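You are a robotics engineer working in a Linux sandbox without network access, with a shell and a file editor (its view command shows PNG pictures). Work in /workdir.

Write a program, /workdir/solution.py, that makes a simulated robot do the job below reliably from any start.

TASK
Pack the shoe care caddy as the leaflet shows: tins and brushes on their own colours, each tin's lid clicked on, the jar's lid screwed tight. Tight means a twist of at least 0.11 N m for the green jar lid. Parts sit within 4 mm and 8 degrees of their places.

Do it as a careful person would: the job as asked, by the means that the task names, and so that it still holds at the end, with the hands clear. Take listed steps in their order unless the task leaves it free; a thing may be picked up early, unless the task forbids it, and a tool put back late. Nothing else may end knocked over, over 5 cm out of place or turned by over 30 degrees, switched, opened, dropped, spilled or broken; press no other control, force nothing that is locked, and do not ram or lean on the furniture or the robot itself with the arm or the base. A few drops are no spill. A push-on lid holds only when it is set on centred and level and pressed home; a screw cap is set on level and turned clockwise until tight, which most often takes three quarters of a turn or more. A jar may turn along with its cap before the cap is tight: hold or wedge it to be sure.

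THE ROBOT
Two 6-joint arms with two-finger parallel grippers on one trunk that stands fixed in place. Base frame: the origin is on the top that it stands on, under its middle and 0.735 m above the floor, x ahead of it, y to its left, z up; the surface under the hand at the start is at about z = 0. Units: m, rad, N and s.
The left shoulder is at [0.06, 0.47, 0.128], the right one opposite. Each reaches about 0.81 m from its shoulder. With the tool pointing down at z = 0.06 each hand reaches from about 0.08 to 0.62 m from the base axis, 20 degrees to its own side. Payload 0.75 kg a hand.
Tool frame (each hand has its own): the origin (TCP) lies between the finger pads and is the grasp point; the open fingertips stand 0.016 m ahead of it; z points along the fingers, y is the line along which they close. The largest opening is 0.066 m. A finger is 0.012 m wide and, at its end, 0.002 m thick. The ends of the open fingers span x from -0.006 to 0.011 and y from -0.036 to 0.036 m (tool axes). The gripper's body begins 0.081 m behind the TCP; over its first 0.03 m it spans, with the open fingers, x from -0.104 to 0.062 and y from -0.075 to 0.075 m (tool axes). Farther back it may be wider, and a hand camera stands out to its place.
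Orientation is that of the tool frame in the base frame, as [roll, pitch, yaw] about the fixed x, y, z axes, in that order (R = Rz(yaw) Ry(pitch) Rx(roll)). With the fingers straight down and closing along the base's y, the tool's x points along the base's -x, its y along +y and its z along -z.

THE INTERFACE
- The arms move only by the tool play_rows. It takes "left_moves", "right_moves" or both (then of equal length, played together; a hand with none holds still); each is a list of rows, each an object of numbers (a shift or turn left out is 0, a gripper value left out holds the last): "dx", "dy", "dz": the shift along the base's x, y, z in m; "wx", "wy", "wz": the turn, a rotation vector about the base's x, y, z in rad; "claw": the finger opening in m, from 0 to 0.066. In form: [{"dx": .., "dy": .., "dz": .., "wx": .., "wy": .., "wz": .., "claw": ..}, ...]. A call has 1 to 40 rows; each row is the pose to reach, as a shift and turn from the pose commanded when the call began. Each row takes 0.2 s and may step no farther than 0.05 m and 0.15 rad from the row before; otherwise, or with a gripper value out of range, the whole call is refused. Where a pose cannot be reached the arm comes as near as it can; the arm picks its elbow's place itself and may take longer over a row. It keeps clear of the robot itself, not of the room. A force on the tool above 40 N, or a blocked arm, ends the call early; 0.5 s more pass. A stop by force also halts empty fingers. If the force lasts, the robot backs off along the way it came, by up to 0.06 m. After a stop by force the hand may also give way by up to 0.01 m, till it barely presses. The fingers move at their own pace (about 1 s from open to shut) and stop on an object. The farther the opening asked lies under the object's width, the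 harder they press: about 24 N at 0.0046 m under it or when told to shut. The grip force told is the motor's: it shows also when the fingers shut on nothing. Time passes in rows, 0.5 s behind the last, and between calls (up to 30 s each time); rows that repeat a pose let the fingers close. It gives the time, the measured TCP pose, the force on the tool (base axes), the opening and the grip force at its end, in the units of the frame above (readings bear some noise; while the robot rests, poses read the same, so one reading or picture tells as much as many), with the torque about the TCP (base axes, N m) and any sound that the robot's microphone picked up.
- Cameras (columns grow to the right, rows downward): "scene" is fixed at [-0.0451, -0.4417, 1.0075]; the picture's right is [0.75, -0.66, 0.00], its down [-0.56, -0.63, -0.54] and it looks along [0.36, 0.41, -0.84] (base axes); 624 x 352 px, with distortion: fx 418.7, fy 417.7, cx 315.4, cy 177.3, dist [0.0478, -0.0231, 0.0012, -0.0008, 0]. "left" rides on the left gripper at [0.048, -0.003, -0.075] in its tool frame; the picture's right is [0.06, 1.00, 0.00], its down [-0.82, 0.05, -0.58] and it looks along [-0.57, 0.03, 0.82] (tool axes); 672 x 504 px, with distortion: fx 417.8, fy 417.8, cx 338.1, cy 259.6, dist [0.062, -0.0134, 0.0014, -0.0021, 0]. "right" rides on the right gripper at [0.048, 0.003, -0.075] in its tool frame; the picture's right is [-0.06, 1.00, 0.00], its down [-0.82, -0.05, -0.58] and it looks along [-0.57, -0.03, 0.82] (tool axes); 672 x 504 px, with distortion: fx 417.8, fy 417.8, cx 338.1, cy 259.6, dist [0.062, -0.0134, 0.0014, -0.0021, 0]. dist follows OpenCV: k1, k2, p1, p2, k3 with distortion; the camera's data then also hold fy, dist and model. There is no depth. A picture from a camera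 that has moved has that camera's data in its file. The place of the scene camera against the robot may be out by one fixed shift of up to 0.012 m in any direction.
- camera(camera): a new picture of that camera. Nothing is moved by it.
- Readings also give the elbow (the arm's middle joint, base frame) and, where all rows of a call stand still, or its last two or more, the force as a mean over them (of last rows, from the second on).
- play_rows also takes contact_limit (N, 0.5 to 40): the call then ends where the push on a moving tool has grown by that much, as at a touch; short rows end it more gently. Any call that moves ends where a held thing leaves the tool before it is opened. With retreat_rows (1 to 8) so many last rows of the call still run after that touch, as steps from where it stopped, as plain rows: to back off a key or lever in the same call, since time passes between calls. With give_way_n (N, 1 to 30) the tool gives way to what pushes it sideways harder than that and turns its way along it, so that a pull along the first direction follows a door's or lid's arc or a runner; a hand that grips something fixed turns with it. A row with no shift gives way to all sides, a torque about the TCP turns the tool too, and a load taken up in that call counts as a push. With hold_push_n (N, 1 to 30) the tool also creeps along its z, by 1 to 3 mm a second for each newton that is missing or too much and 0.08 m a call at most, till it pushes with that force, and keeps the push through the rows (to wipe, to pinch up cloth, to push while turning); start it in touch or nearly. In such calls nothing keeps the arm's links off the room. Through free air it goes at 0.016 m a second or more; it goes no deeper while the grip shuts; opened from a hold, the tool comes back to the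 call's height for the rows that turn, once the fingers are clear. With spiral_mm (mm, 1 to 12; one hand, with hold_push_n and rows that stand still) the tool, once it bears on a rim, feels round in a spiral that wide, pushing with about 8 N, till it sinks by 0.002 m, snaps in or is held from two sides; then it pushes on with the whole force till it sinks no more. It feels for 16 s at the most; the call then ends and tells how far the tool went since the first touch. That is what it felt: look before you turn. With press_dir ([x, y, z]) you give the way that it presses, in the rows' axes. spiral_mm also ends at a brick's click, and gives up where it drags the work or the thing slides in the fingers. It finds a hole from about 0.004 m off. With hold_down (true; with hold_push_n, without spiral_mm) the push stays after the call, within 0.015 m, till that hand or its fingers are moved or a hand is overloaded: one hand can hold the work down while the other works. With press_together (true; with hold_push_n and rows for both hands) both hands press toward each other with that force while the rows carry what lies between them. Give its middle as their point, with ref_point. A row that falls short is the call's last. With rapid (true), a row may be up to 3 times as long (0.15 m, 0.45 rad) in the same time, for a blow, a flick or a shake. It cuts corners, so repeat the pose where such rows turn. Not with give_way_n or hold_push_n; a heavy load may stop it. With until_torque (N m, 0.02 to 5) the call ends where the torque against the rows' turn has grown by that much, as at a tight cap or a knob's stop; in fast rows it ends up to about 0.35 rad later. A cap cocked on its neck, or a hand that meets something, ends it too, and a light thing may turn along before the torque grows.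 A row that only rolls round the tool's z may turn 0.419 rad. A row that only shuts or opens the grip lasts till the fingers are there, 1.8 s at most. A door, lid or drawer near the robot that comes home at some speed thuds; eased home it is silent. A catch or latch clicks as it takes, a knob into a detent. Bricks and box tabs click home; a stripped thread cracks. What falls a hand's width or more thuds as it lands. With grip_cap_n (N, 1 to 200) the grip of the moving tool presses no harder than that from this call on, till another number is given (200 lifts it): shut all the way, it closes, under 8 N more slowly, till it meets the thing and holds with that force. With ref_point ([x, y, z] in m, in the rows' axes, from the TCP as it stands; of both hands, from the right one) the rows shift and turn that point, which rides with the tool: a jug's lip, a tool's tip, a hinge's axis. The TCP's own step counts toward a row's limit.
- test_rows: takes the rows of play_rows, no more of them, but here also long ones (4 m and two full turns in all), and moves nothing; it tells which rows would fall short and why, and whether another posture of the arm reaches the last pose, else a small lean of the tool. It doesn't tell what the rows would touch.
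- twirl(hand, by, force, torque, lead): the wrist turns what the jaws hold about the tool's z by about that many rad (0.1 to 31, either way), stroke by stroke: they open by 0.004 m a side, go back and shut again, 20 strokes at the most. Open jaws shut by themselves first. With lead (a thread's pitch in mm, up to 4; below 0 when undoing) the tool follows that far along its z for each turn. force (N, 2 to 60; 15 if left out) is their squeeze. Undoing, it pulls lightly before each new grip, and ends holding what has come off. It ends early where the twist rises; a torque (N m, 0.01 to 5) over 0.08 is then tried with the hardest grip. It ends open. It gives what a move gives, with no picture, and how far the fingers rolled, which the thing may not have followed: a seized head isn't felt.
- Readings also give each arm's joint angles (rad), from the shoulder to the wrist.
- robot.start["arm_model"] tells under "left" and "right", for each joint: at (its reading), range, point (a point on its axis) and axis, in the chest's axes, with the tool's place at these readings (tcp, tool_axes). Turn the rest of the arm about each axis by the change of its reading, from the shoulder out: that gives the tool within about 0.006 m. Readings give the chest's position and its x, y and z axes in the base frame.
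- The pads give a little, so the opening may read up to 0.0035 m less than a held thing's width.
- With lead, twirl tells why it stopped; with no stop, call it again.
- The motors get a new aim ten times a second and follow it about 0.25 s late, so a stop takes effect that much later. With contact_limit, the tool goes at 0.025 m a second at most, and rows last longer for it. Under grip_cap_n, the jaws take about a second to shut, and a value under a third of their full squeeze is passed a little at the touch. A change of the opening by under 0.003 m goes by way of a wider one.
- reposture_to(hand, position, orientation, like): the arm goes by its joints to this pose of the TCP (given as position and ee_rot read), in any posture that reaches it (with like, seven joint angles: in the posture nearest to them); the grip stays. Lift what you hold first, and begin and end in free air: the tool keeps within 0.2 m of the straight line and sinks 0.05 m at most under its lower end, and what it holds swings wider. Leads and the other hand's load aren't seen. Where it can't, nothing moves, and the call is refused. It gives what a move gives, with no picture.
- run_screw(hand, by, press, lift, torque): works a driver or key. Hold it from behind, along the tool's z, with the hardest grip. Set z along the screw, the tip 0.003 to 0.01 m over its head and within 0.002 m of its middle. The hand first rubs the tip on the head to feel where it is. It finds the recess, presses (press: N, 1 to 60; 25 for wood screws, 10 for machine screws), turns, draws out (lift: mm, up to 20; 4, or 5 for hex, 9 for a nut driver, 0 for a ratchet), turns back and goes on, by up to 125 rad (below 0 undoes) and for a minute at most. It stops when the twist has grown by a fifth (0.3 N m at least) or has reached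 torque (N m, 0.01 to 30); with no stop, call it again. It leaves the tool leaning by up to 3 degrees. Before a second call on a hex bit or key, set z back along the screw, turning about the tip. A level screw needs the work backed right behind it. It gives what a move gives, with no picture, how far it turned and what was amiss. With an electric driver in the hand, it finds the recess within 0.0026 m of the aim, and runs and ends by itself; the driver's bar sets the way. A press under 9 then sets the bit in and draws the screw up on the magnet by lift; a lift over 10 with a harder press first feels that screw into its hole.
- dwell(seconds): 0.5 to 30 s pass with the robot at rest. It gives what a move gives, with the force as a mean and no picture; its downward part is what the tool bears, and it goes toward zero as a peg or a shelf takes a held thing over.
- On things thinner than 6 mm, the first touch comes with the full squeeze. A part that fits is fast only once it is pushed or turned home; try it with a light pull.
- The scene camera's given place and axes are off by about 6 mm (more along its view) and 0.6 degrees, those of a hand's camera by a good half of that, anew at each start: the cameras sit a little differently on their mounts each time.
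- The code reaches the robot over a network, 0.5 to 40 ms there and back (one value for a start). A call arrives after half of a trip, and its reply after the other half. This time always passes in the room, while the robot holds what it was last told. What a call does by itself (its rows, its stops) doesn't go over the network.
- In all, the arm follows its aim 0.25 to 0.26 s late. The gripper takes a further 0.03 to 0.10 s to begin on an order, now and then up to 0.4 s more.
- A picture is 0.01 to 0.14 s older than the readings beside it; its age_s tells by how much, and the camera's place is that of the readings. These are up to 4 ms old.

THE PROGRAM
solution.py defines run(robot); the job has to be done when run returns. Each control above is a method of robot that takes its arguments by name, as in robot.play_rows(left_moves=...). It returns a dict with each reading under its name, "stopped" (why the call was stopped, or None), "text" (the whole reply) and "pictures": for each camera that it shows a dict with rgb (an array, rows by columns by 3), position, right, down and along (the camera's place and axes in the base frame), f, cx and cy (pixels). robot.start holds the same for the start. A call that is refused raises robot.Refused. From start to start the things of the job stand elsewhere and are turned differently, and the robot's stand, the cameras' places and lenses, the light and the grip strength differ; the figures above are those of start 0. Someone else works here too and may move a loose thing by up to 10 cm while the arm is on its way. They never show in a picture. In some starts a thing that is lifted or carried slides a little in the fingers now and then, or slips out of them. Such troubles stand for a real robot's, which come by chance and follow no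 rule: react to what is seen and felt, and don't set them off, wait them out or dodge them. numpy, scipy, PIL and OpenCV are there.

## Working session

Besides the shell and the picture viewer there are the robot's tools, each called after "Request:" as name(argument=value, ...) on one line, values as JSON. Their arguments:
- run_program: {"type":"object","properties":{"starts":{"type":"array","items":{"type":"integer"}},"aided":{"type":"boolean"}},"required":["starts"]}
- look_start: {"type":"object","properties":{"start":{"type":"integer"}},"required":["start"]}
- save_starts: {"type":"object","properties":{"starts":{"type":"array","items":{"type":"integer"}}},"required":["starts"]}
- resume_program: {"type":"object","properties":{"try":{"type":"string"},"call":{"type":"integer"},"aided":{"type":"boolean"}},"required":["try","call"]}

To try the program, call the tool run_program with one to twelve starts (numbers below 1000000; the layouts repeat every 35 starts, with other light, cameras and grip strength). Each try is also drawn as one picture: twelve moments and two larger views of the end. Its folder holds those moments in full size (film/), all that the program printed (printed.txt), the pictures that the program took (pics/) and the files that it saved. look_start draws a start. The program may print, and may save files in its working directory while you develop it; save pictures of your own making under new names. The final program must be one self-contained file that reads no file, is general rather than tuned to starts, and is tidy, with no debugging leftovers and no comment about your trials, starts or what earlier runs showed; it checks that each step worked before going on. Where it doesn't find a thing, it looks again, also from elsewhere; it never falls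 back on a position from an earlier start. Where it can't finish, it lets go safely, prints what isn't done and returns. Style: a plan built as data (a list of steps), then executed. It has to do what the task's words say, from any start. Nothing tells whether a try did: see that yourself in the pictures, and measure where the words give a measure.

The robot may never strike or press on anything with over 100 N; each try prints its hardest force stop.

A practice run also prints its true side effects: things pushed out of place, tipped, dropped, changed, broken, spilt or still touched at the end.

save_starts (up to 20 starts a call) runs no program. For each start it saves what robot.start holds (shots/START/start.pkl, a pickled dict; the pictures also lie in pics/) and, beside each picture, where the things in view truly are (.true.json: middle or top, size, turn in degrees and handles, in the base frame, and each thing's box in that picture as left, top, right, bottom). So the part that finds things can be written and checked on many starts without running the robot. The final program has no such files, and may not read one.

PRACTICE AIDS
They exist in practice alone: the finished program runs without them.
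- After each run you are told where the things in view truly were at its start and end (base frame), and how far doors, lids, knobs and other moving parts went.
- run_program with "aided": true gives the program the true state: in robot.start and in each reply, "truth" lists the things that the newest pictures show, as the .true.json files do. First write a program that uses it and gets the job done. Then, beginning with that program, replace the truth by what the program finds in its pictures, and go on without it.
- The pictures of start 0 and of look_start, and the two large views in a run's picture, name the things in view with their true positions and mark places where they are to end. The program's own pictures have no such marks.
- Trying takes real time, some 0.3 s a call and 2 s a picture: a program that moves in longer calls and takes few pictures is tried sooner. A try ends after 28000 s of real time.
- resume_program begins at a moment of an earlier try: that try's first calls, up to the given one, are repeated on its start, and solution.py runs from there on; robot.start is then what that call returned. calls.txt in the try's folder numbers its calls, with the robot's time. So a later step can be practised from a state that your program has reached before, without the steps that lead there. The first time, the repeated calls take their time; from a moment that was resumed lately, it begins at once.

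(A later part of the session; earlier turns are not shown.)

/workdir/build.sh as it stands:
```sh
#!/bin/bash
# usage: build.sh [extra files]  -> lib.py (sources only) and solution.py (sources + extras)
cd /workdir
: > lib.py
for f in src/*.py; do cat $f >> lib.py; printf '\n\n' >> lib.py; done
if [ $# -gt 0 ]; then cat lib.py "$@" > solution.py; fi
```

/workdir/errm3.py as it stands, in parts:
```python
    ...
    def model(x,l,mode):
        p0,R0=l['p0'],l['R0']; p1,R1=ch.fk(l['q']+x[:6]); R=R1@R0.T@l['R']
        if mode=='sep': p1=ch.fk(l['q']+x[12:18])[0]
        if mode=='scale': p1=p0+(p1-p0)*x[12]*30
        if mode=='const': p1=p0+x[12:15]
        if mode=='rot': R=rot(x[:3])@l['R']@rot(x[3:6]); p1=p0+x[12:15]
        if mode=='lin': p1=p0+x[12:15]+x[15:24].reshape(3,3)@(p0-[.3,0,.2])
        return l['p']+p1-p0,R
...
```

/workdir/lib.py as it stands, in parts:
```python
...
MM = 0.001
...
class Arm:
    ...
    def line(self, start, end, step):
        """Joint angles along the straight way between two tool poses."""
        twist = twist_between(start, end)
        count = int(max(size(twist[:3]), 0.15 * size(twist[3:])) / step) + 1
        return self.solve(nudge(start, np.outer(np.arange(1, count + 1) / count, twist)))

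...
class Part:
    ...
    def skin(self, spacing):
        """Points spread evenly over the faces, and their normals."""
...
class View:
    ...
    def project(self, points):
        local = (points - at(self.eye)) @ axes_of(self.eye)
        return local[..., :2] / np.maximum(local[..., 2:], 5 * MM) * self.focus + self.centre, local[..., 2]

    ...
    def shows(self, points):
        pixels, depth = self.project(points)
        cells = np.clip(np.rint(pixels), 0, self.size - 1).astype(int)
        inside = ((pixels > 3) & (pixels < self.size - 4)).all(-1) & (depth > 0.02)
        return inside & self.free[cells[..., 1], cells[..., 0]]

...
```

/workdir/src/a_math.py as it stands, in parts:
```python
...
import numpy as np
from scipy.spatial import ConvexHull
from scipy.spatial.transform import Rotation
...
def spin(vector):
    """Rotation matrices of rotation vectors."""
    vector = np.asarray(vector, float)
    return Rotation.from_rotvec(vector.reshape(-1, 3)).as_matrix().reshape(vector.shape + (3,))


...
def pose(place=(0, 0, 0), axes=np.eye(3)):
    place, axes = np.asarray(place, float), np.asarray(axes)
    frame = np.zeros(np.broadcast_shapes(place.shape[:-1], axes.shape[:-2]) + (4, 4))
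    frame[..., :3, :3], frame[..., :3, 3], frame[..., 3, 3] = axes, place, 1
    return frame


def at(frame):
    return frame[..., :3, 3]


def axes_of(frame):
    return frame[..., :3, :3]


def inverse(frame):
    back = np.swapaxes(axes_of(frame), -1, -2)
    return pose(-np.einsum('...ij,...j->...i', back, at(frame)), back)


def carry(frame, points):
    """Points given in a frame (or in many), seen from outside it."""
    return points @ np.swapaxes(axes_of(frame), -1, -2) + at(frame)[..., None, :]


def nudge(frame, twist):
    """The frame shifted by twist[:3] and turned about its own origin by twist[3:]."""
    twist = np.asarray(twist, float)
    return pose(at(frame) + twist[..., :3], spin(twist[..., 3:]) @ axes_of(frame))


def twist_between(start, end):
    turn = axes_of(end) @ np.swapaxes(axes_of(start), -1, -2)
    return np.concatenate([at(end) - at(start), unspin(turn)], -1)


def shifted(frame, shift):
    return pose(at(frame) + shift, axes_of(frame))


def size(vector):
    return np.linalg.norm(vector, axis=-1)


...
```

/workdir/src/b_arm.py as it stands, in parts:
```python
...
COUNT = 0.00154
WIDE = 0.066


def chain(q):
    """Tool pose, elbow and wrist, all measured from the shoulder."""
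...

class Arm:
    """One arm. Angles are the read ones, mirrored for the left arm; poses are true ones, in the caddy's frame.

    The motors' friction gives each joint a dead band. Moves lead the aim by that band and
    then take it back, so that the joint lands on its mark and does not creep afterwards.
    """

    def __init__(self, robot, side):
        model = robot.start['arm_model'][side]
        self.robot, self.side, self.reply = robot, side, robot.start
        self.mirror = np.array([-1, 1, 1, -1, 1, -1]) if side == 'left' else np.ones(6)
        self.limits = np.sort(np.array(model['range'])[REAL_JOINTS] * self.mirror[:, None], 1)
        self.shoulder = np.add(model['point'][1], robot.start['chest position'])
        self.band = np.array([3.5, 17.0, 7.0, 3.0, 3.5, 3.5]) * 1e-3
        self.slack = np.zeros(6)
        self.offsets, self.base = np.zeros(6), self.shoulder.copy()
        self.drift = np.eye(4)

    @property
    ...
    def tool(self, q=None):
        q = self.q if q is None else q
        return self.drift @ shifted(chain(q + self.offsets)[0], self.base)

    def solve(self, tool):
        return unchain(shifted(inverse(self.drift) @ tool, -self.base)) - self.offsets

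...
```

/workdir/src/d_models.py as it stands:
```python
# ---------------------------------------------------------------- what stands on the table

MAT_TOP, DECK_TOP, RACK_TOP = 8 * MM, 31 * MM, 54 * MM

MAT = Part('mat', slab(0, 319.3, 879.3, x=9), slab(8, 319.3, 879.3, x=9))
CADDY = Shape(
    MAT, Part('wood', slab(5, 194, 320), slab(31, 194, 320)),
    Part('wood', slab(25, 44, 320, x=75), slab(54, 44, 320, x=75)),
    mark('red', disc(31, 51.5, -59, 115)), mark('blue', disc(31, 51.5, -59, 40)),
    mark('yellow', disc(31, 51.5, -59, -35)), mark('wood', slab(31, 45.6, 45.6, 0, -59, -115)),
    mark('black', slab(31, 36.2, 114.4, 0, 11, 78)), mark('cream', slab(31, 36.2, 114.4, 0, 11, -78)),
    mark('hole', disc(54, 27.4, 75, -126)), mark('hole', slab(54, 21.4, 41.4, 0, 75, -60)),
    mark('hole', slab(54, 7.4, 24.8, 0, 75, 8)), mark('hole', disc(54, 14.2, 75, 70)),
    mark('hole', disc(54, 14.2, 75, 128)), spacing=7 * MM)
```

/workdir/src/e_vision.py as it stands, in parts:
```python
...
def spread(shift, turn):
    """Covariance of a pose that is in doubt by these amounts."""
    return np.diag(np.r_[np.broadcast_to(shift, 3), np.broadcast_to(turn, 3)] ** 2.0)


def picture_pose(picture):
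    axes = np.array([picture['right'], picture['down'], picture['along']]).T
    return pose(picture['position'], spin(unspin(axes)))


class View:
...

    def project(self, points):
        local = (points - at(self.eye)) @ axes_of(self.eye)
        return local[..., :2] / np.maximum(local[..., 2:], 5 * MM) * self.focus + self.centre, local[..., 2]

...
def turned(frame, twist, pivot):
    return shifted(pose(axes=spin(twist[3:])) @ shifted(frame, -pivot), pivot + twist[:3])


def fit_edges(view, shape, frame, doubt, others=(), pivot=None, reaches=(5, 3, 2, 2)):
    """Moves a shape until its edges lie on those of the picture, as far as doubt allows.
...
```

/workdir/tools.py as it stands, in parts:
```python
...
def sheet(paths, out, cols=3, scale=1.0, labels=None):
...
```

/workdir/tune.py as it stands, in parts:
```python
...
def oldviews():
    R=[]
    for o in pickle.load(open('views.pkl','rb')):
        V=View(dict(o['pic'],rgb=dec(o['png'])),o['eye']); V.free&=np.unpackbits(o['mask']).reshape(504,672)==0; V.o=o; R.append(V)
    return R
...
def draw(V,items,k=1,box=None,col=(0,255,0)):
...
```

View /workdir/v/a.png

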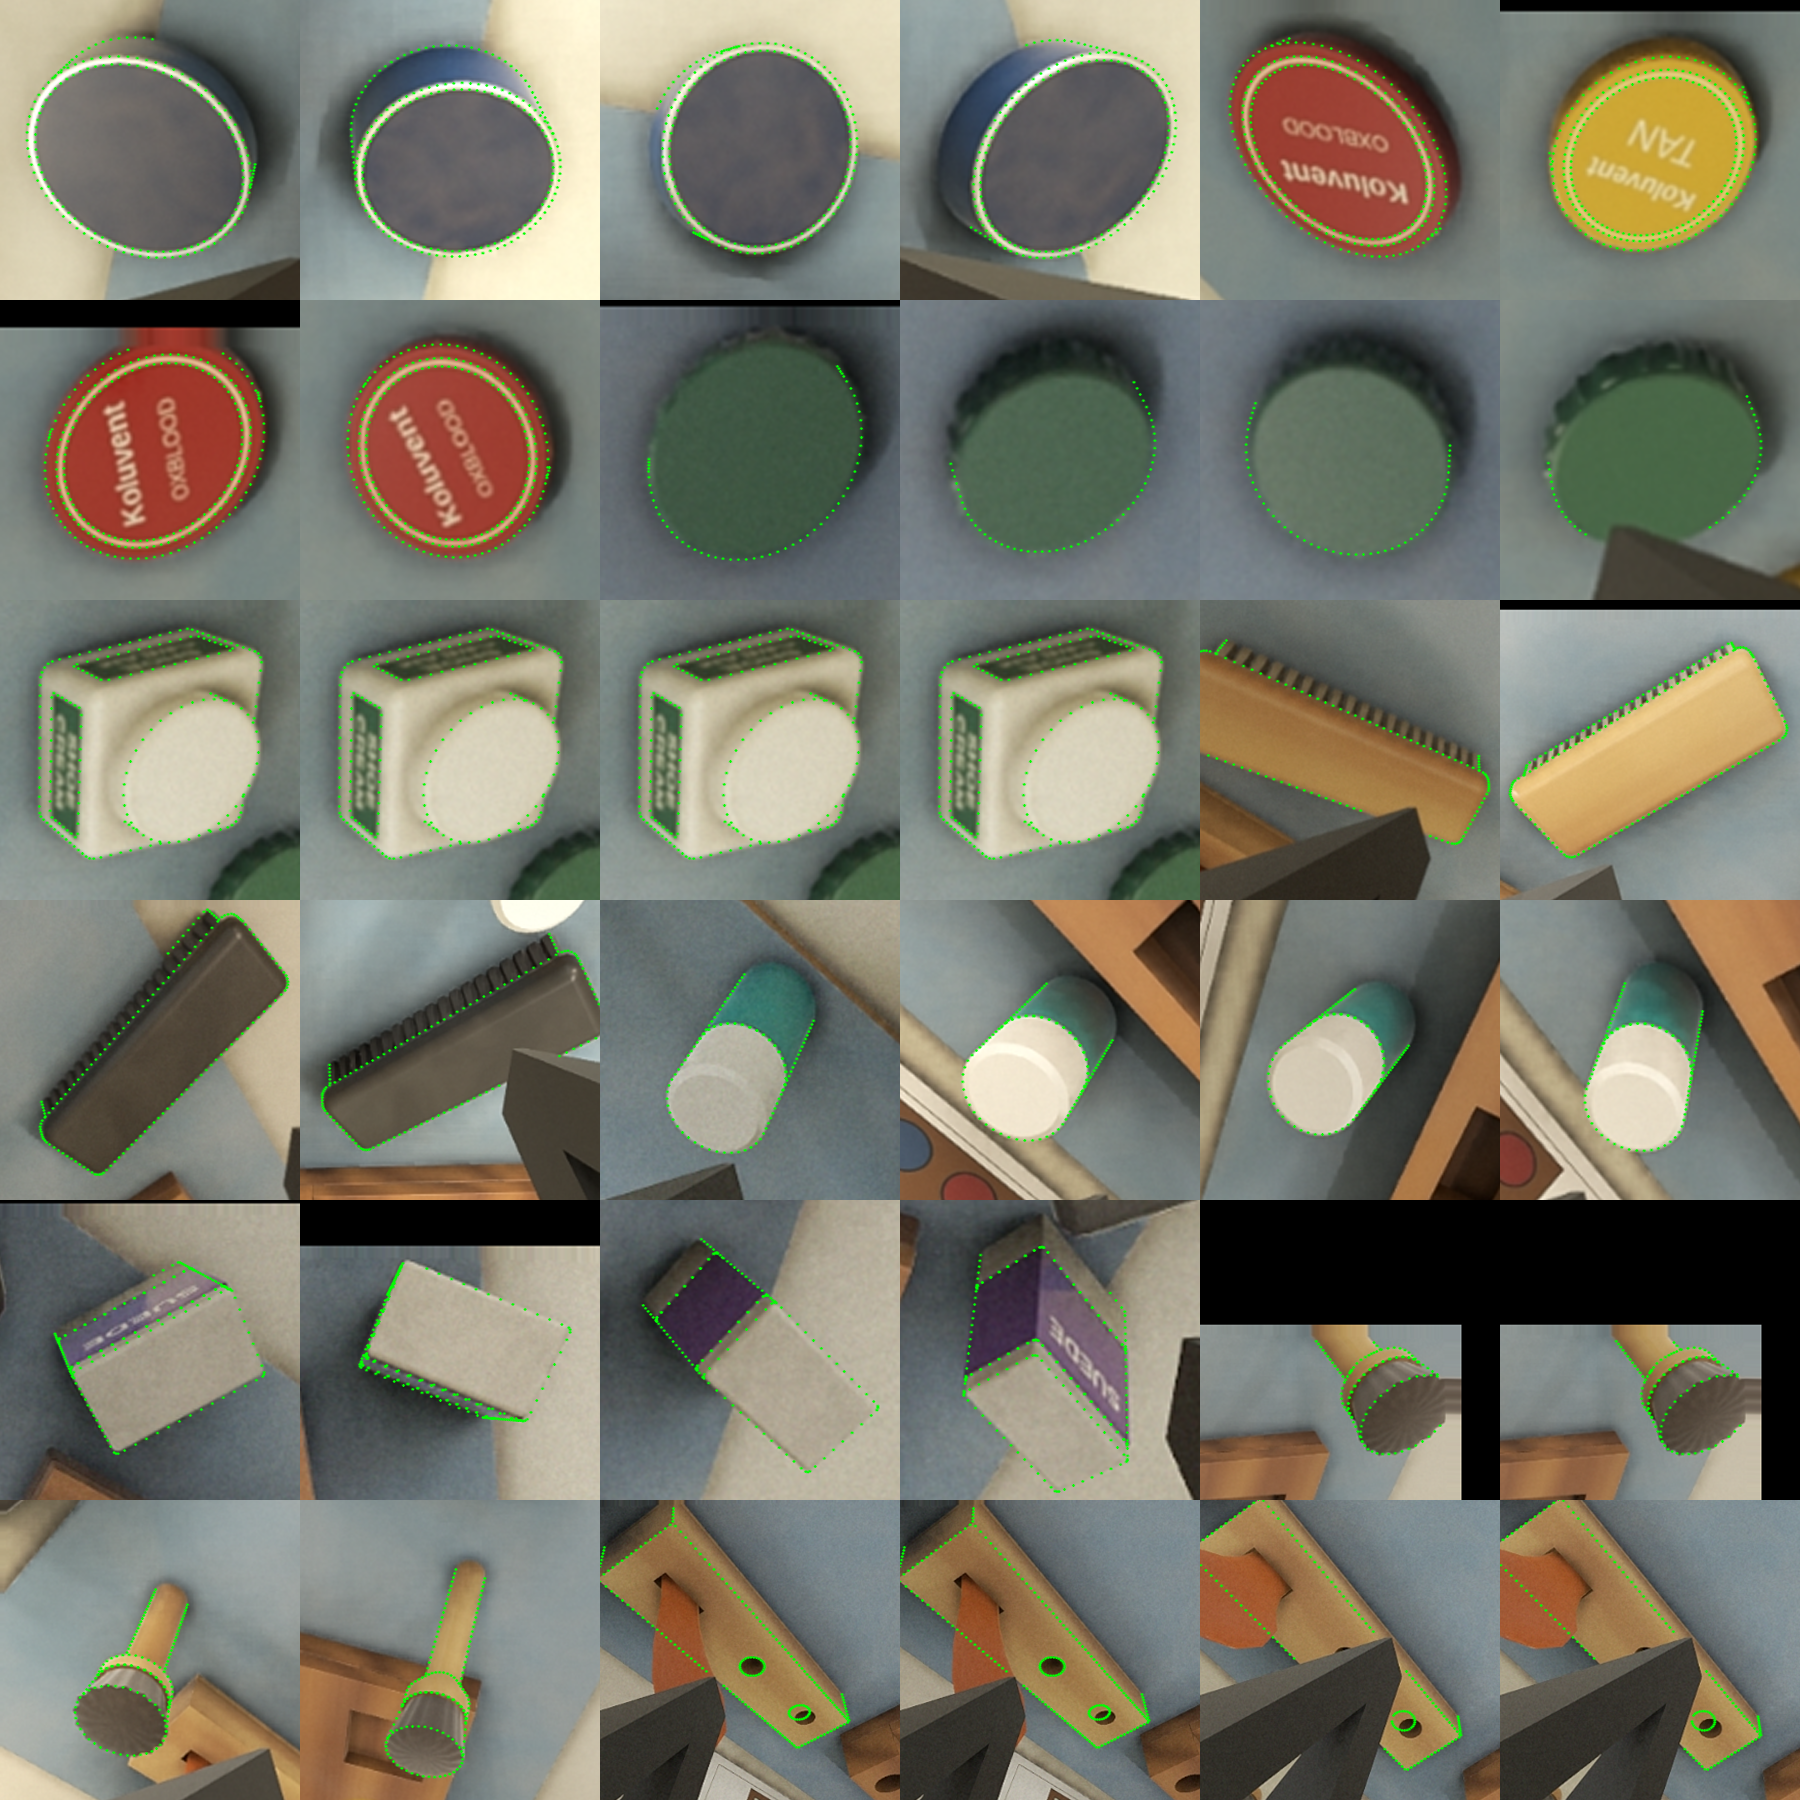

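```bash
cd /workdir && cat > t1.py <<'E'
from tune import *; import warnings; warnings.simplefilter('ignore')
Vs=oldviews(); o=[]
xs=np.arange(480,-480,-2.)*MM; ys=np.arange(760,-860,-2.)*MM
P=np.stack(np.broadcast_arrays(xs[:,None],ys[None],0.),-1)
for s in (4,10):
    L=[]
    for V in Vs:
        if V.o['s']!=s: continue
        u,d=V.project(P); im=cv2.remap(V.rgb,u.astype(np.float32),None,cv2.INTER_LINEAR).astype(np.float16)
        im[~V.shows(P)|(d>.8)]=np.nan; L.append(im[...,::-1]*(0.84 if (s,V.o['h'])==(4,'right') else 1))
    im=np.nan_to_num(np.concatenate([np.nanmedian(np.array([l[i:i+60] for l in L]).astype(np.float32),0) for i in range(0,480,60)])).astype(np.uint8)
    for x in range(-400,481,100): cv2.line(im,(0,(480-x)//2),(12,(480-x)//2),(0,0,255)); cv2.line(im,(395,(480-x)//2),(405,(480-x)//2),(0,0,255)); cv2.putText(im,str(x),(14,(480-x)//2+4),0,.4,(0,0,255))
    for y in range(-800,761,100): cv2.line(im,((760-y)//2,0),((760-y)//2,10),(0,0,255)); cv2.line(im,((760-y)//2,235),((760-y)//2,245),(0,0,255)); cv2.putText(im,str(y),((760-y)//2-12,22),0,.4,(0,0,255))
    o.append(im)
cv2.imwrite('v/a.png',np.hstack(o))
E
time python3 t1.py
```

```text
real	0m14.418s
user	0m14.627s
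sys	0m1.198s
```

View /workdir/v/a.png

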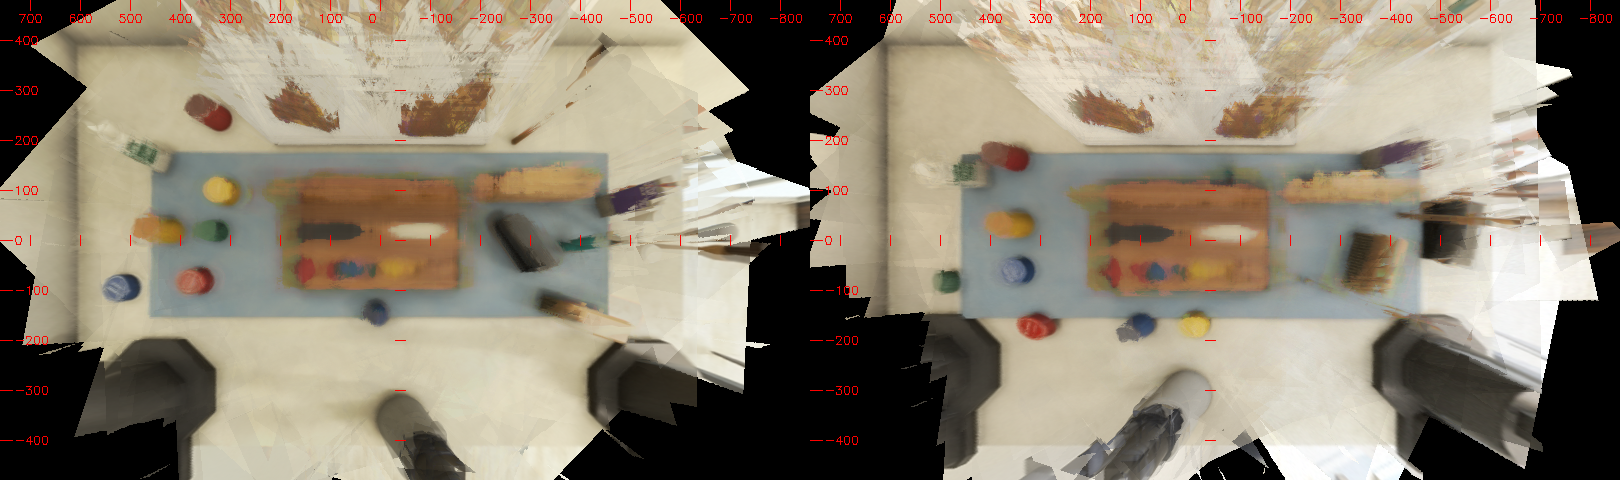

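```bash
cd /workdir && cat >> src/e_vision.py <<'E'


# ---------------------------------------------------------------- colours

CELLS = (14, 32, 32)


def colour_cells(rgb):
    """Index of each colour in a table over lightness and two hues."""
    logs = np.log(np.minimum(rgb, 260) + np.float32(12))
    hues = np.arcsinh((logs[..., ::2] - logs[..., 1:2]) / 0.15) * 5.5 + 16
    light = np.clip((logs.mean(-1) - 2.9) * 5, 0, 13).astype(np.int32)
    hues = np.clip(hues, 0, 31).astype(np.int32)
    return (light * 32 + hues[..., 0]) * 32 + hues[..., 1]


def colour_chances(cells):
    counts = np.bincount(cells.ravel(), minlength=np.prod(CELLS)).reshape(CELLS)
    return gaussian_filter(counts / cells.size, 0.6, mode='nearest').ravel().astype(np.float32)


def paint_chances(colour, shade, gloss, tint=0.025, count=40000):
    """How a paint may look, in light and shadow and with white glints on it."""
    dice = np.random.default_rng(0)
    dim = np.exp(dice.normal(0, 0.09, (count, 1)) - dice.exponential(shade, (count, 1)) + shade / 2)
    lit = (np.array(colour) * dim * np.exp(dice.normal(0, tint, (count, 3)))) ** 2.2
    glint = gloss * dice.exponential(1, (count, 1)) ** 2 * np.array(GLINT) ** 2.2
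    return colour_chances(colour_cells(np.abs((lit + glint) ** (1 / 2.2) + dice.normal(0, 1.5, (count, 3)))))


CHANCES = {name: paint_chances(*paint) for name, paint in PAINTS.items()}
LOG_CHANCES = np.log(np.array(list(CHANCES.values())) + 4e-6)


def colour_match(view, shape, frames, count=160):
    """For each pose: by how much the pixels that it covers favour the shape over what else is expected there."""
    pick = slice(0, None, len(shape.skin) // count + 1)
    paints = np.array([list(PAINTS).index(part.paint) for part in shape.parts])[shape.owners[pick]]
    local = (inverse(view.eye) @ frames).astype(np.float32)
    points = carry(local, shape.skin[pick].astype(np.float32))
    normals = shape.normals[pick].astype(np.float32) @ np.swapaxes(axes_of(local), -1, -2)
    depth = np.maximum(points[..., 2], 0.01)
    areas = np.maximum(-np.einsum('npk,npk->np', points, normals), 0) / depth ** 3
    column, row = (np.clip(points[..., i] / depth * view.focus[i] + view.centre[i] + 0.5, 0, view.size[i] - 1)
                   .astype(np.int32) for i in (0, 1))
    odds = np.clip(LOG_CHANCES[paints, view.cells[row, column]] - view.ground[row, column], -3, 3)
    return (odds * areas * view.free[row, column]).sum(1) * pick.step * (1.5 * shape.spacing * view.focus[0]) ** 2


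def climb(merit, frame, doubt, pivot, rounds=8, count=300):
    """The pose of most merit within the doubt: draws poses, and narrows down on the best ones."""
    dice, mean, cloud = np.random.default_rng(0), np.zeros(6), doubt
    prior, best = np.linalg.inv(doubt), (-np.inf, frame)
    for _ in range(rounds):
        twists = np.vstack([mean, mean + dice.normal(size=(count, 6)) @ np.linalg.cholesky(cloud).T])
        frames = turned(frame, twists, pivot)
        merits = np.where(((twists @ prior) * twists).sum(1) < 30, merit(frames), -np.inf)
        order = np.argsort(-merits)[:count // 10]
        best = max(best, (merits[order[0]], frames[order[0]]), key=lambda entry: entry[0])
        steps = twists[order] - mean
        mean, cloud = mean + steps.mean(0), 0.8 * steps.T @ steps / len(steps) + 0.15 * cloud
    return best
E
python3 - <<'E'
import re
p='/workdir/src/e_vision.py'; s=open(p).read()
s=s.replace("return shifted(pose(axes=spin(twist[3:])) @ shifted(frame, -pivot), pivot + twist[:3])","return shifted(pose(axes=spin(twist[..., 3:])) @ shifted(frame, -pivot), pivot + twist[..., :3])")
s=s.replace('''    def project(self, points):''','''    def read_colours(self, gain):
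        """Sorts the pixels by colour; until told better, any colour is expected as often as it occurs."""
        self.cells = colour_cells(cv2.GaussianBlur(self.rgb, (0, 0), 0.8) * np.float32(gain))
        self.ground = np.log(colour_chances(self.cells[self.free]) + 4e-6)[self.cells]

    def project(self, points):''')
open(p,'w').write(s)
p='/workdir/src/a_math.py'; s=open(p).read()
s=s.replace("from scipy.spatial import ConvexHull","from scipy.ndimage import gaussian_filter\nfrom scipy.spatial import ConvexHull")
open(p,'w').write(s)
p='/workdir/src/d_models.py'; s=open(p).read()
s=s.replace("MAT_TOP, DECK","""GLINT = (205, 200, 190)
PAINTS = {
    'table': ((205, 197, 175), 0.1, 0.0), 'mat': ((130, 139, 138), 0.12, 0.01),
    'wood': ((148, 100, 62), 0.25, 0.04), 'hole': ((55, 33, 18), 0.35, 0.002),
    'red': ((150, 55, 48), 0.2, 0.02), 'blue': ((62, 82, 115), 0.2, 0.02), 'yellow': ((205, 160, 45), 0.2, 0.02),
    'black': ((55, 53, 48), 0.25, 0.02), 'cream': ((203, 190, 160), 0.15, 0.0),
}

MAT_TOP, DECK""")
open(p,'w').write(s)
p='/workdir/src/b_arm.py'; s=open(p).read()
s=s.replace('''        self.offsets, self.base = np.zeros(6), self.shoulder.copy()
        self.drift = np.eye(4)
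''','''        self.model = ArmModel(self.shoulder - CADDY_GUESS, self.read_mount())
        self.drift = np.eye(4)

    def read_mount(self):
        read = pose(self.reply[self.side + '_position'],
                    Rotation.from_euler('xyz', self.reply[self.side + '_ee_rot']).as_matrix())
        return inverse(read) @ picture_pose(self.reply['pictures'][self.side])
''')
s=s.replace("return self.drift @ shifted(chain(q + self.offsets)[0], self.base)","return self.drift @ shifted(chain(q + self.model.offsets)[0], self.model.base)")
s=s.replace("-self.base)) - self.offsets","-self.model.base)) - self.model.offsets")
s=s.replace('''class Arm:''','''class ArmModel:
    """Where an arm's camera truly is at given joint readings, learnt from every sight of the caddy.

    Unknown are the six joints' zeros, the shoulder's place and the camera's seat on the hand.
    """

    def __init__(self, base, mount):
        self.first_base, self.first_mount, self.sights = base, mount, []
        self.prior = np.diag(np.r_[0.05, 0.03, 0.03, 0.06, 0.05, 0.06, 0.04, 0.04, 0.008,
                                   [0.004] * 3, [0.006] * 3] ** -2.0)
        self.errors, self.doubt = np.zeros(15), np.linalg.inv(self.prior)

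    @property
    def offsets(self):
        return self.errors[:6]

    @property
    def base(self):
        return self.first_base + self.errors[6:9]

    @property
    def mount(self):
        return nudge(self.first_mount, self.errors[9:])

    def eyes(self, q):
        """For rows of readings: the camera's poses, their slopes by the unknowns, and their scatter."""
        errors = self.errors + np.vstack([np.zeros(15), 1e-5 * np.eye(15)])[:, None]
        eyes = shifted(chain(q + errors[..., :6])[0], self.first_base + errors[..., 6:9]) \\
            @ nudge(self.first_mount, errors[..., 9:])
        slopes = np.moveaxis(twist_between(eyes[0], eyes[1:]), 0, -1) / 1e-5
        scatter = slopes[..., :6] @ np.swapaxes(slopes[..., :6], 1, 2) * (0.6 * COUNT) ** 2
        return eyes[0], slopes, scatter + spread(0.2 * MM, 5e-4)

    def expect(self, q):
        """The camera's pose at these readings, and the doubt about it."""
        (eye,), (slopes,), (scatter,) = self.eyes(q[None])
        return eye, slopes @ self.doubt @ slopes.T + scatter

    def learn(self, q, eye, known):
        self.sights.append((q, eye, known))
        q, seen, known = map(np.array, zip(*self.sights))
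        for attempt in range(3):
            eyes, slopes, scatter = self.eyes(q)
            misses = twist_between(eyes, seen)
            weights = np.linalg.solve(np.eye(6) + known @ scatter, known)
            if attempt:
                weights /= 1 + np.einsum('ni,nij,nj->n', misses, weights, misses)[:, None, None] / 20
            self.doubt = np.linalg.inv(self.prior + (np.swapaxes(slopes, 1, 2) @ weights @ slopes).sum(0))
            pull = np.einsum('nia,nij,nj->a', slopes, weights, misses)
            self.errors = self.errors + self.doubt @ (pull - self.prior @ self.errors)


class Arm:''')
s=s.replace("WIDE = 0.066\n","WIDE = 0.066\nCADDY_GUESS = np.array([0.33, 0.0, 0.0])\n")
open(p,'w').write(s)
E
./build.sh; cat > t1.py <<'E'
from tune import *
Vs=oldviews(); rng=np.random.default_rng(0)
def first_gain(V):
    px=V.rgb[V.free][::7].astype(float); b=px.sum(1); lo,hi=np.percentile(b,[82,95]); return np.array(PAINTS['table'][0])/np.median(px[(b>=lo)&(b<=hi)],0)
for key in [(s,h) for s in(3,4,5,10) for h in('left','right')]:
  W=[V for V in Vs if (V.o['s'],V.o['h'])==key and V.shows(CADDY.skin[CADDY.owners>0]).mean()>.4]; h=key[1]
  class R: start=pickle.load(open(f'shots/{key[0]}/start.pkl','rb'))
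  out=[]
  for rep in range(2):
    A=Arm(R,h); row=[]
    for i in rng.permutation(len(W))[:7]:
        V=W[i]; true=V.o['eye']; A.reply=V.o['rd']; V.eye,D=A.model.expect(A.q); e0=twist_between(true,V.eye)
        V.read_colours(first_gain(V)); t=time.time()
        P=carry(np.eye(4),CADDY.corners); J=V.slopes(np.zeros((2,3)),np.eye(2),at(V.eye)); sig=np.sqrt(np.trace(J@D@J.T))
        F=np.eye(4)
        if sig>4: m,F=climb(lambda F:colour_match(V,CADDY,F,500),F,D*1.5,at(V.eye),12,200)
        e1=twist_between(true,inverse(F)@V.eye)
        F,H,sh=fit_edges(V,CADDY,F,D*4,(),at(V.eye),(12,8,5,3,2,2) if sig>4 else (8,5,3,2,2))
        eye=inverse(F)@V.eye; e2=twist_between(true,eye)
        if sh>.6: A.model.learn(A.q,eye,H)
        row.append(f'{sig:.0f}:{size(e0[:3])*1e3:.1f}>{size(e1[:3])*1e3:.0f}>{size(e2[:3])*1e3:.1f}({sh:.2f})')
    print(key,*row)
print(time.time()-t)
E
time python3 t1.py
```

```text
(3, 'left') 52:50.8>135>130.1(0.27) 59:51.5>194>216.8(0.20) 56:51.1>29>16.0(0.53) 64:50.1>154>166.5(0.19) 67:51.1>146>146.3(0.18) 64:52.4>175>193.1(0.24) 65:52.8>148>152.2(0.17)
(3, 'left') 64:52.4>175>193.1(0.24) 57:52.6>308>322.2(0.15) 67:52.8>162>170.0(0.28) 52:50.8>135>130.1(0.27) 56:51.1>29>16.0(0.53) 64:50.1>154>166.5(0.19) 64:53.0>210>198.5(0.05)
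(3, 'right') 68:48.8>246>225.7(0.29) 87:50.3>12>33.9(0.48) 68:50.5>239>262.3(0.29) 72:49.8>22>0.4(0.91) 3:1.6>2>0.3(0.92) 2:0.6>1>0.3(0.92) 5:2.9>8>0.5(0.95)
(3, 'right') 87:50.3>12>33.9(0.48) 108:50.2>295>297.9(0.46) 68:50.5>214>213.6(0.19) 85:50.8>30>38.1(0.52) 69:50.8>157>140.5(0.30) 94:50.8>49>32.0(0.44) 79:48.7>234>229.3(0.23)
(4, 'left') 89:47.8>13>1.0(0.85) 9:17.0>10>0.5(0.91) 6:4.2>3>0.3(0.98) 2:0.5>1>0.2(0.93) 1:0.5>1>0.9(0.98) 1:0.4>0>0.5(0.91) 2:1.1>1>0.2(0.98)
(4, 'left') 100:50.7>223>220.2(0.21) 59:49.4>77>101.0(0.27) 81:50.8>22>0.4(0.95) 14:4.7>12>0.3(0.95) 3:0.2>0>0.4(0.98) 2:0.9>1>0.3(0.90) 2:0.7>1>0.4(0.97)
(4, 'right') 91:46.7>37>30.4(0.46) 65:44.1>139>132.7(0.30) 94:48.5>18>12.3(0.52) 113:47.2>39>19.5(0.32) 87:54.1>66>61.5(0.31) 82:53.7>29>14.4(0.26) 77:52.0>242>260.4(0.19)
(4, 'right') 70:48.7>34>23.0(0.56) 63:50.7>246>227.2(0.27) 72:47.3>85>53.0(0.28) 94:48.5>18>12.3(0.52) 82:54.0>50>41.9(0.34) 71:55.3>35>41.0(0.45) 93:55.3>53>43.1(0.45)
(5, 'left') 81:39.2>295>290.5(0.06) 99:32.3>281>288.2(0.19) 119:31.4>217>213.7(0.07) 76:34.2>10>17.0(0.47) 61:35.9>46>50.3(0.37) 68:38.6>10>0.4(0.95) 28:9.0>4>0.4(1.00)
(5, 'left') 102:33.0>179>169.3(0.25) 61:35.9>46>50.3(0.37) 126:27.1>181>181.1(0.19) 70:34.4>36>18.0(0.35) 49:35.5>207>206.6(0.22) 106:33.1>250>233.3(0.09) 70:36.6>59>74.3(0.19)
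(5, 'right') 104:32.0>259>252.4(0.47) 93:35.0>32>34.7(0.45) 76:36.2>6>2.2(0.37) 73:40.7>28>16.7(0.54) 106:26.7>274>274.4(0.10) 92:34.3>5>0.2(0.95) 10:5.8>13>0.5(0.93)
(5, 'right') 66:35.7>168>163.4(0.20) 61:36.3>15>8.2(0.69) 26:17.9>13>8.4(0.43) 22:11.7>15>0.7(0.93) 5:2.3>4>0.6(0.95) 2:6.2>6>0.4(0.90) 2:5.9>6>2.0(0.86)
(10, 'left') 87:17.2>16>17.7(0.45) 59:18.2>167>145.7(0.20) 63:13.7>104>124.7(0.18) 72:15.3>221>220.2(0.24) 101:14.8>181>183.0(0.19) 68:17.7>42>36.1(0.33) 104:20.8>167>160.8(0.21)
(10, 'left') 63:13.7>104>124.7(0.18) 69:16.7>52>15.8(0.44) 85:16.3>21>30.1(0.41) 101:15.6>28>26.9(0.40) 78:26.3>253>270.7(0.29) 92:17.5>14>4.4(0.59) 95:15.6>24>0.2(0.95)
(10, 'right') 91:20.7>46>35.4(0.47) 69:20.6>25>17.3(0.40) 111:20.8>217>210.7(0.18) 77:20.9>15>5.1(0.81) 16:1.9>11>0.3(0.96) 5:4.1>8>3.6(0.71) 2:8.1>8>1.6(0.86)
(10, 'right') 67:20.9>22>0.7(0.89) 23:4.4>8>9.9(0.32) 4:1.8>16>0.9(0.90) 6:4.4>6>0.6(0.85) 2:0.7>1>0.3(0.94) 1:0.8>1>0.5(0.90) 1:2.6>3>1.4(0.85)
0.019750356674194336
real	0m15.702s
user	0m14.625s
sys	0m1.104s
```

```bash
cd /workdir && cat > t1.py <<'E'
from tune import *; from tools import sheet
Vs=oldviews(); rng=np.random.default_rng(0)
def first_gain(V):
    px=V.rgb[V.free][::7].astype(float); b=px.sum(1); lo,hi=np.percentile(b,[82,95]); return np.array(PAINTS['table'][0])/np.median(px[(b>=lo)&(b<=hi)],0)
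ims=[]
for key in [(3,'left'),(4,'right'),(10,'left')]:
    W=[V for V in Vs if (V.o['s'],V.o['h'])==key and V.shows(CADDY.skin[CADDY.owners>0]).mean()>.4]; h=key[1]
    class R: start=pickle.load(open(f'shots/{key[0]}/start.pkl','rb'))
    A=Arm(R,h); V=W[1]; true=V.o['eye']; A.reply=V.o['rd']; V.eye,D=A.model.expect(A.q); V.read_colours(first_gain(V))
    m,F=climb(lambda F:colour_match(V,CADDY,F,500),np.eye(4),D*1.5,at(V.eye),12,200)
    print(m,colour_match(V,CADDY,(V.eye@inverse(true))[None],500),first_gain(V))
    ims.append(draw(V,[(CADDY,F)]))
    for p in('mat','wood'):
        o=np.clip(LOG_CHANCES[list(PAINTS).index(p),V.cells]-V.ground,-3,3)*V.free; ims.append(cv2.cvtColor((128+o*42).astype(np.uint8),8))
sheet(ims,'v/a.png',3,.5,['']*9)
E
time python3 t1.py
```

```text
-31880.10499316809 [-82962.44] [1.08 1.09 1.07]
36967.80641723661 [-4706.81] [0.81 0.81 0.83]
-23675.7412971507 [-70686.54] [1.01 1.01 0.96]
real	0m3.888s
user	0m4.679s
sys	0m0.434s
```

View /workdir/v/a.png

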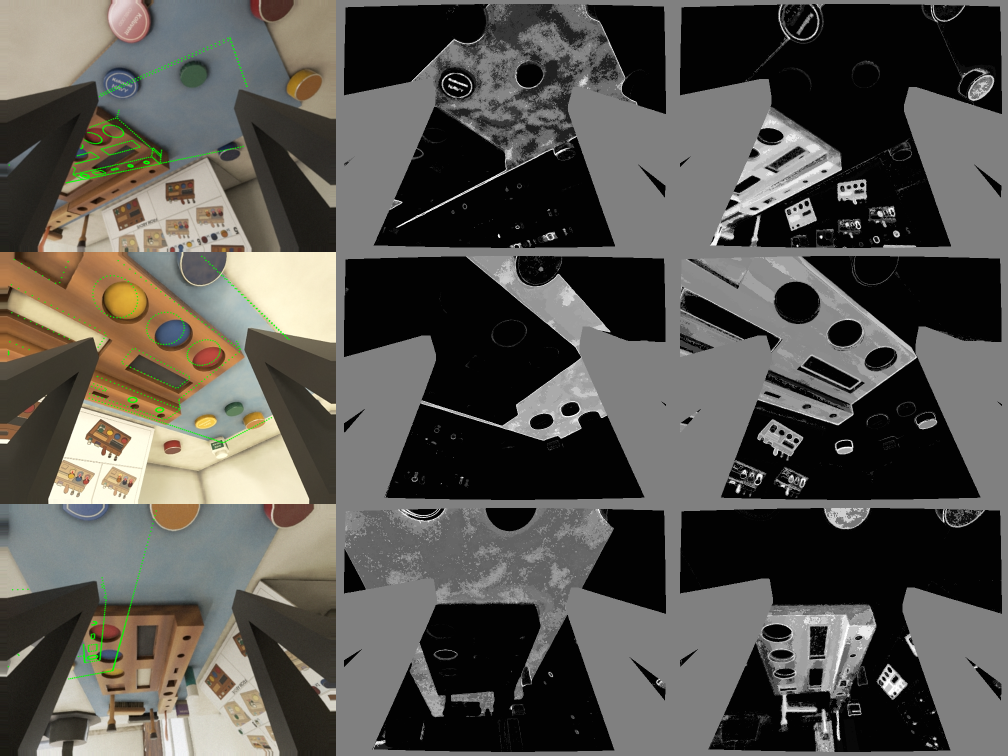

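```bash
cd /workdir && python3 - <<'E'
p='/workdir/src/e_vision.py'; s=open(p).read()
s=s.replace('''until told better, any colour is expected as often as it occurs."""''','''until told better, bare table is expected everywhere."""''')
s=s.replace("self.ground = np.log(colour_chances(self.cells[self.free]) + 4e-6)[self.cells]","self.ground = np.log(0.7 * CHANCES['table'] + 0.3 * CHANCES['any'] + 4e-6)[self.cells]")
open(p,'w').write(s)
p='/workdir/src/d_models.py'; s=open(p).read()
s=s.replace("    'table':","    'any': ((150, 135, 115), 0.5, 0.05, 0.2),\n    'table':")
open(p,'w').write(s)
E
./build.sh; cat > t1.py <<'E'
from tune import *
Vs=oldviews(); rng=np.random.default_rng(0)
def first_gain(V):
    px=V.rgb[V.free][::7].astype(float); b=px.sum(1); lo,hi=np.percentile(b,[82,95]); return np.array(PAINTS['table'][0])/np.median(px[(b>=lo)&(b<=hi)],0)
for key in [(s,h) for s in(3,4,5,10) for h in('left','right')]:
  W=[V for V in Vs if (V.o['s'],V.o['h'])==key and V.shows(CADDY.skin[CADDY.owners>0]).mean()>.5]; h=key[1]
  class R: start=pickle.load(open(f'shots/{key[0]}/start.pkl','rb'))
  out=[]
  for rep in range(2):
    A=Arm(R,h); row=[]
    for i in rng.permutation(len(W))[:7]:
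        V=W[i]; true=V.o['eye']; A.reply=V.o['rd']; V.eye,D=A.model.expect(A.q); e0=twist_between(true,V.eye)
        V.read_colours(first_gain(V)); t=time.time()
        P=carry(np.eye(4),CADDY.corners); J=V.slopes(np.zeros((2,3)),np.eye(2),at(V.eye)); sig=np.sqrt(np.trace(J@D@J.T))
        F=np.eye(4)
        if sig>4: m,F=climb(lambda F:colour_match(V,CADDY,F,1500),F,D*1.5,at(V.eye),12,200)
        e1=twist_between(true,inverse(F)@V.eye)
        F,H,sh=fit_edges(V,CADDY,F,D*4,(),at(V.eye),(12,8,5,3,2,2) if sig>4 else (8,5,3,2,2))
        eye=inverse(F)@V.eye; e2=twist_between(true,eye)
        if sh>.8: A.model.learn(A.q,eye,H)
        row.append(f'{sig:.0f}:{size(e0[:3])*1e3:.1f}>{size(e1[:3])*1e3:.0f}>{size(e2[:3])*1e3:.1f}({sh:.2f})')
    print(key,*row)
print(time.time()-t)
E
time python3 t1.py
```

```text
(3, 'left') 52:50.8>25>2.9(0.76) 59:51.5>36>1.1(0.76) 56:51.1>22>7.9(0.78) 64:50.1>35>12.0(0.37) 67:51.1>33>26.1(0.41) 64:52.4>40>0.3(0.93) 8:1.2>3>0.4(0.92)
(3, 'left') 64:52.4>40>0.3(0.93) 6:0.9>3>0.3(0.87) 4:1.8>2>0.7(0.90) 2:4.4>4>3.0(0.76) 2:2.0>2>1.0(0.87) 2:1.8>2>1.2(0.89) 1:0.4>0>0.2(0.92)
(3, 'right') 68:48.8>23>5.6(0.79) 87:50.3>28>0.5(0.93) 5:2.4>7>0.4(0.93) 3:2.6>3>0.4(0.92) 2:0.7>1>0.3(0.92) 1:0.9>1>0.3(0.92) 2:1.3>1>0.4(0.95)
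(3, 'right') 87:50.3>28>0.5(0.93) 7:4.4>5>0.2(0.98) 3:3.1>3>0.3(0.86) 2:1.7>2>0.4(0.95) 2:1.1>1>0.4(0.88) 2:1.6>2>0.4(0.95) 1:0.8>1>0.3(0.95)
(4, 'left') 80:50.5>11>0.2(0.95) 7:8.4>15>0.6(0.96) 2:1.6>2>0.8(0.98) 2:0.8>1>0.5(0.91) 3:2.5>3>0.2(0.97) 1:0.4>0>0.5(0.96) 1:0.7>1>0.4(0.93)
(4, 'left') 58:48.1>21>2.3(0.82) 4:7.8>18>0.7(0.92) 5:1.9>5>0.2(0.90) 2:1.1>1>0.2(0.95) 1:0.6>1>0.5(0.88) 1:1.0>1>0.5(0.92) 1:1.0>1>0.3(0.94)
(4, 'right') 100:52.4>41>0.4(0.97) 6:5.8>25>0.4(0.94) 2:1.0>1>0.2(0.97) 3:1.3>1>0.5(0.90) 2:0.7>1>0.3(0.91) 1:1.0>1>0.3(0.91) 2:0.5>1>0.4(0.95)
(4, 'right') 70:48.7>6>0.6(0.98) 7:3.3>5>0.3(0.91) 3:3.0>3>0.5(0.90) 4:2.3>2>0.4(1.00) 2:1.9>2>0.3(0.96) 2:1.5>1>0.5(0.92) 1:1.6>2>0.4(0.95)
(5, 'left') 80:37.4>8>0.3(0.95) 7:5.5>3>0.2(0.99) 3:2.5>3>0.6(0.95) 3:12.2>12>16.0(0.30) 3:6.1>6>0.6(0.86) 2:3.4>3>0.7(0.95) 3:4.5>4>0.2(1.00)
(5, 'left') 102:33.0>16>0.5(0.96) 8:2.6>13>0.4(0.91) 7:5.0>5>0.2(1.00) 2:3.3>3>0.4(0.94) 2:1.8>2>0.8(0.86) 2:1.7>2>0.5(0.96) 1:1.4>1>0.1(0.89)
(5, 'right') 104:32.0>7>0.5(0.93) 6:3.7>5>0.4(0.96) 10:5.8>6>0.2(0.88) 3:2.3>2>0.7(0.90) 3:2.7>3>0.4(0.97) 3:3.8>4>0.2(0.95) 2:2.6>3>0.2(0.93)
(5, 'right') 66:35.7>14>0.6(0.91) 8:6.8>2>0.6(0.89) 16:9.2>11>0.3(0.96) 3:3.0>3>0.8(0.94) 2:2.2>2>0.7(0.95) 2:0.7>1>0.5(0.90) 1:5.8>6>2.2(0.86)
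(10, 'left') 63:13.7>15>0.4(0.90) 4:2.2>5>0.2(0.92) 2:1.9>2>1.1(0.84) 4:2.7>3>0.2(0.93) 3:2.7>3>0.2(0.93) 1:0.7>1>0.3(0.81) 2:0.8>1>0.2(0.97)
(10, 'left') 78:26.3>4>0.4(0.88) 3:27.1>27>28.3(0.26) 4:26.5>26>28.4(0.19) 5:27.8>33>26.7(0.27) 6:28.3>34>38.7(0.31) 12:21.7>34>35.0(0.32) 17:26.1>36>34.9(0.41)
(10, 'right') 67:20.9>13>0.5(0.91) 16:3.8>5>0.4(0.92) 3:6.7>7>0.7(0.88) 3:2.1>2>0.2(0.87) 1:0.7>1>0.3(0.86) 2:0.5>0>0.3(0.92) 2:0.3>0>0.3(0.94)
(10, 'right') 89:21.1>10>0.2(0.97) 10:3.2>6>0.3(0.92) 2:0.9>1>0.4(0.86) 2:2.9>3>1.0(0.89) 2:1.1>1>0.4(0.88) 2:1.8>2>0.3(0.90) 2:1.4>1>0.2(0.95)
0.01339578628540039
real	0m12.627s
user	0m12.867s
sys	0m0.977s
```

```bash
cd /workdir && python3 -c "
import pickle,cv2,numpy as np
from tools import sheet
P=[pickle.load(open(f'shots/{s}/start.pkl','rb')) for s in range(40)]
print([tuple(np.round(p['pictures']['scene']['position'],2).tolist()) for p in P])
print([tuple(np.round(p['left_joint angles'],2).tolist()) for p in P[:6]],[tuple(np.round(p['right_joint angles'],2).tolist()) for p in P[:6]])
print(P[0]['arm_model']['left']['range'])
sheet([f'shots/{s}/pics/000_scene.png' for s in (1,2,3,4,5,6,7,8,9,10,11,12)],'v/a.png',4,.75,list(range(1,13)))"
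```

```text
[(-0.05, -0.44, 1.01), (-0.27, -1.07, 1.42), (-0.17, -0.87, 1.04), (-0.05, -0.73, 1.2), (-0.33, -0.88, 1.46), (-0.62, -1.03, 1.27), (-0.39, -0.69, 1.12), (-0.06, -0.5, 0.94), (-0.77, -0.94, 1.0), (-0.12, -0.52, 1.04), (-0.01, -0.56, 0.93), (-0.15, -0.89, 1.06), (0.08, -0.53, 0.99), (-0.4, -0.78, 1.5), (-0.38, -0.72, 1.02), (-0.44, -0.93, 1.51), (-0.22, -0.75, 1.13), (-0.01, -0.17, 1.18), (-0.19, -0.77, 1.27), (-0.32, -1.04, 1.46), (-0.13, -0.64, 1.29), (-0.4, -1.07, 1.33), (-0.01, 0.05, 1.11), (-0.42, -1.15, 1.25), (-0.53, -0.78, 1.47), (-0.07, 0.07, 1.45), (-0.58, -1.04, 1.37), (-0.47, -0.69, 1.0), (-0.75, -1.4, 1.53), (-0.53, -1.14, 1.16), (-0.15, -0.86, 1.11), (-0.77, -1.1, 1.11), (-0.47, -0.79, 1.59), (-0.02, -0.89, 0.98), (-0.4, -0.7, 1.01), (-0.13, -0.39, 1.0), (-0.28, -0.57, 1.26), (-0.27, -1.08, 1.39), (0.0, -0.47, 0.96), (-0.24, -1.15, 1.27)]
[(0.55, -0.16, 0.0, 1.47, 0.0, 1.83, 0.55), (-0.04, -0.32, 0.0, 1.81, -0.0, 1.66, -0.04), (0.16, -0.04, 0.0, 1.4, -0.0, 1.79, 0.15), (0.26, 0.03, 0.0, 1.43, 0.0, 1.7, 0.26), (0.6, -0.01, 0.0, 1.58, 0.0, 1.58, 0.59), (0.88, 0.13, 0.0, 1.4, 0.0, 1.62, 0.87)] [(0.0, -0.07, 0.0, 1.73, -0.0, 1.49, -0.0), (-0.0, -0.07, 0.0, 1.73, 0.0, 1.49, 0.0), (0.0, -0.05, 0.0, 1.42, -0.0, 1.78, 0.0), (1.09, 0.58, 0.0, 0.63, 0.0, 1.95, 1.09), (0.97, 0.67, 0.0, 0.54, 0.0, 1.93, 0.96), (0.94, 0.46, 0.0, 0.92, -0.0, 1.78, 0.93)]
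[[-3.05433, 3.05433], [-1.81514, 1.22173], [0.0, 0.0], [0.03491, 3.10669], [-3.05433, 3.05433], [-1.8326, 2.19911], [-3.05433, 3.05433]]
```

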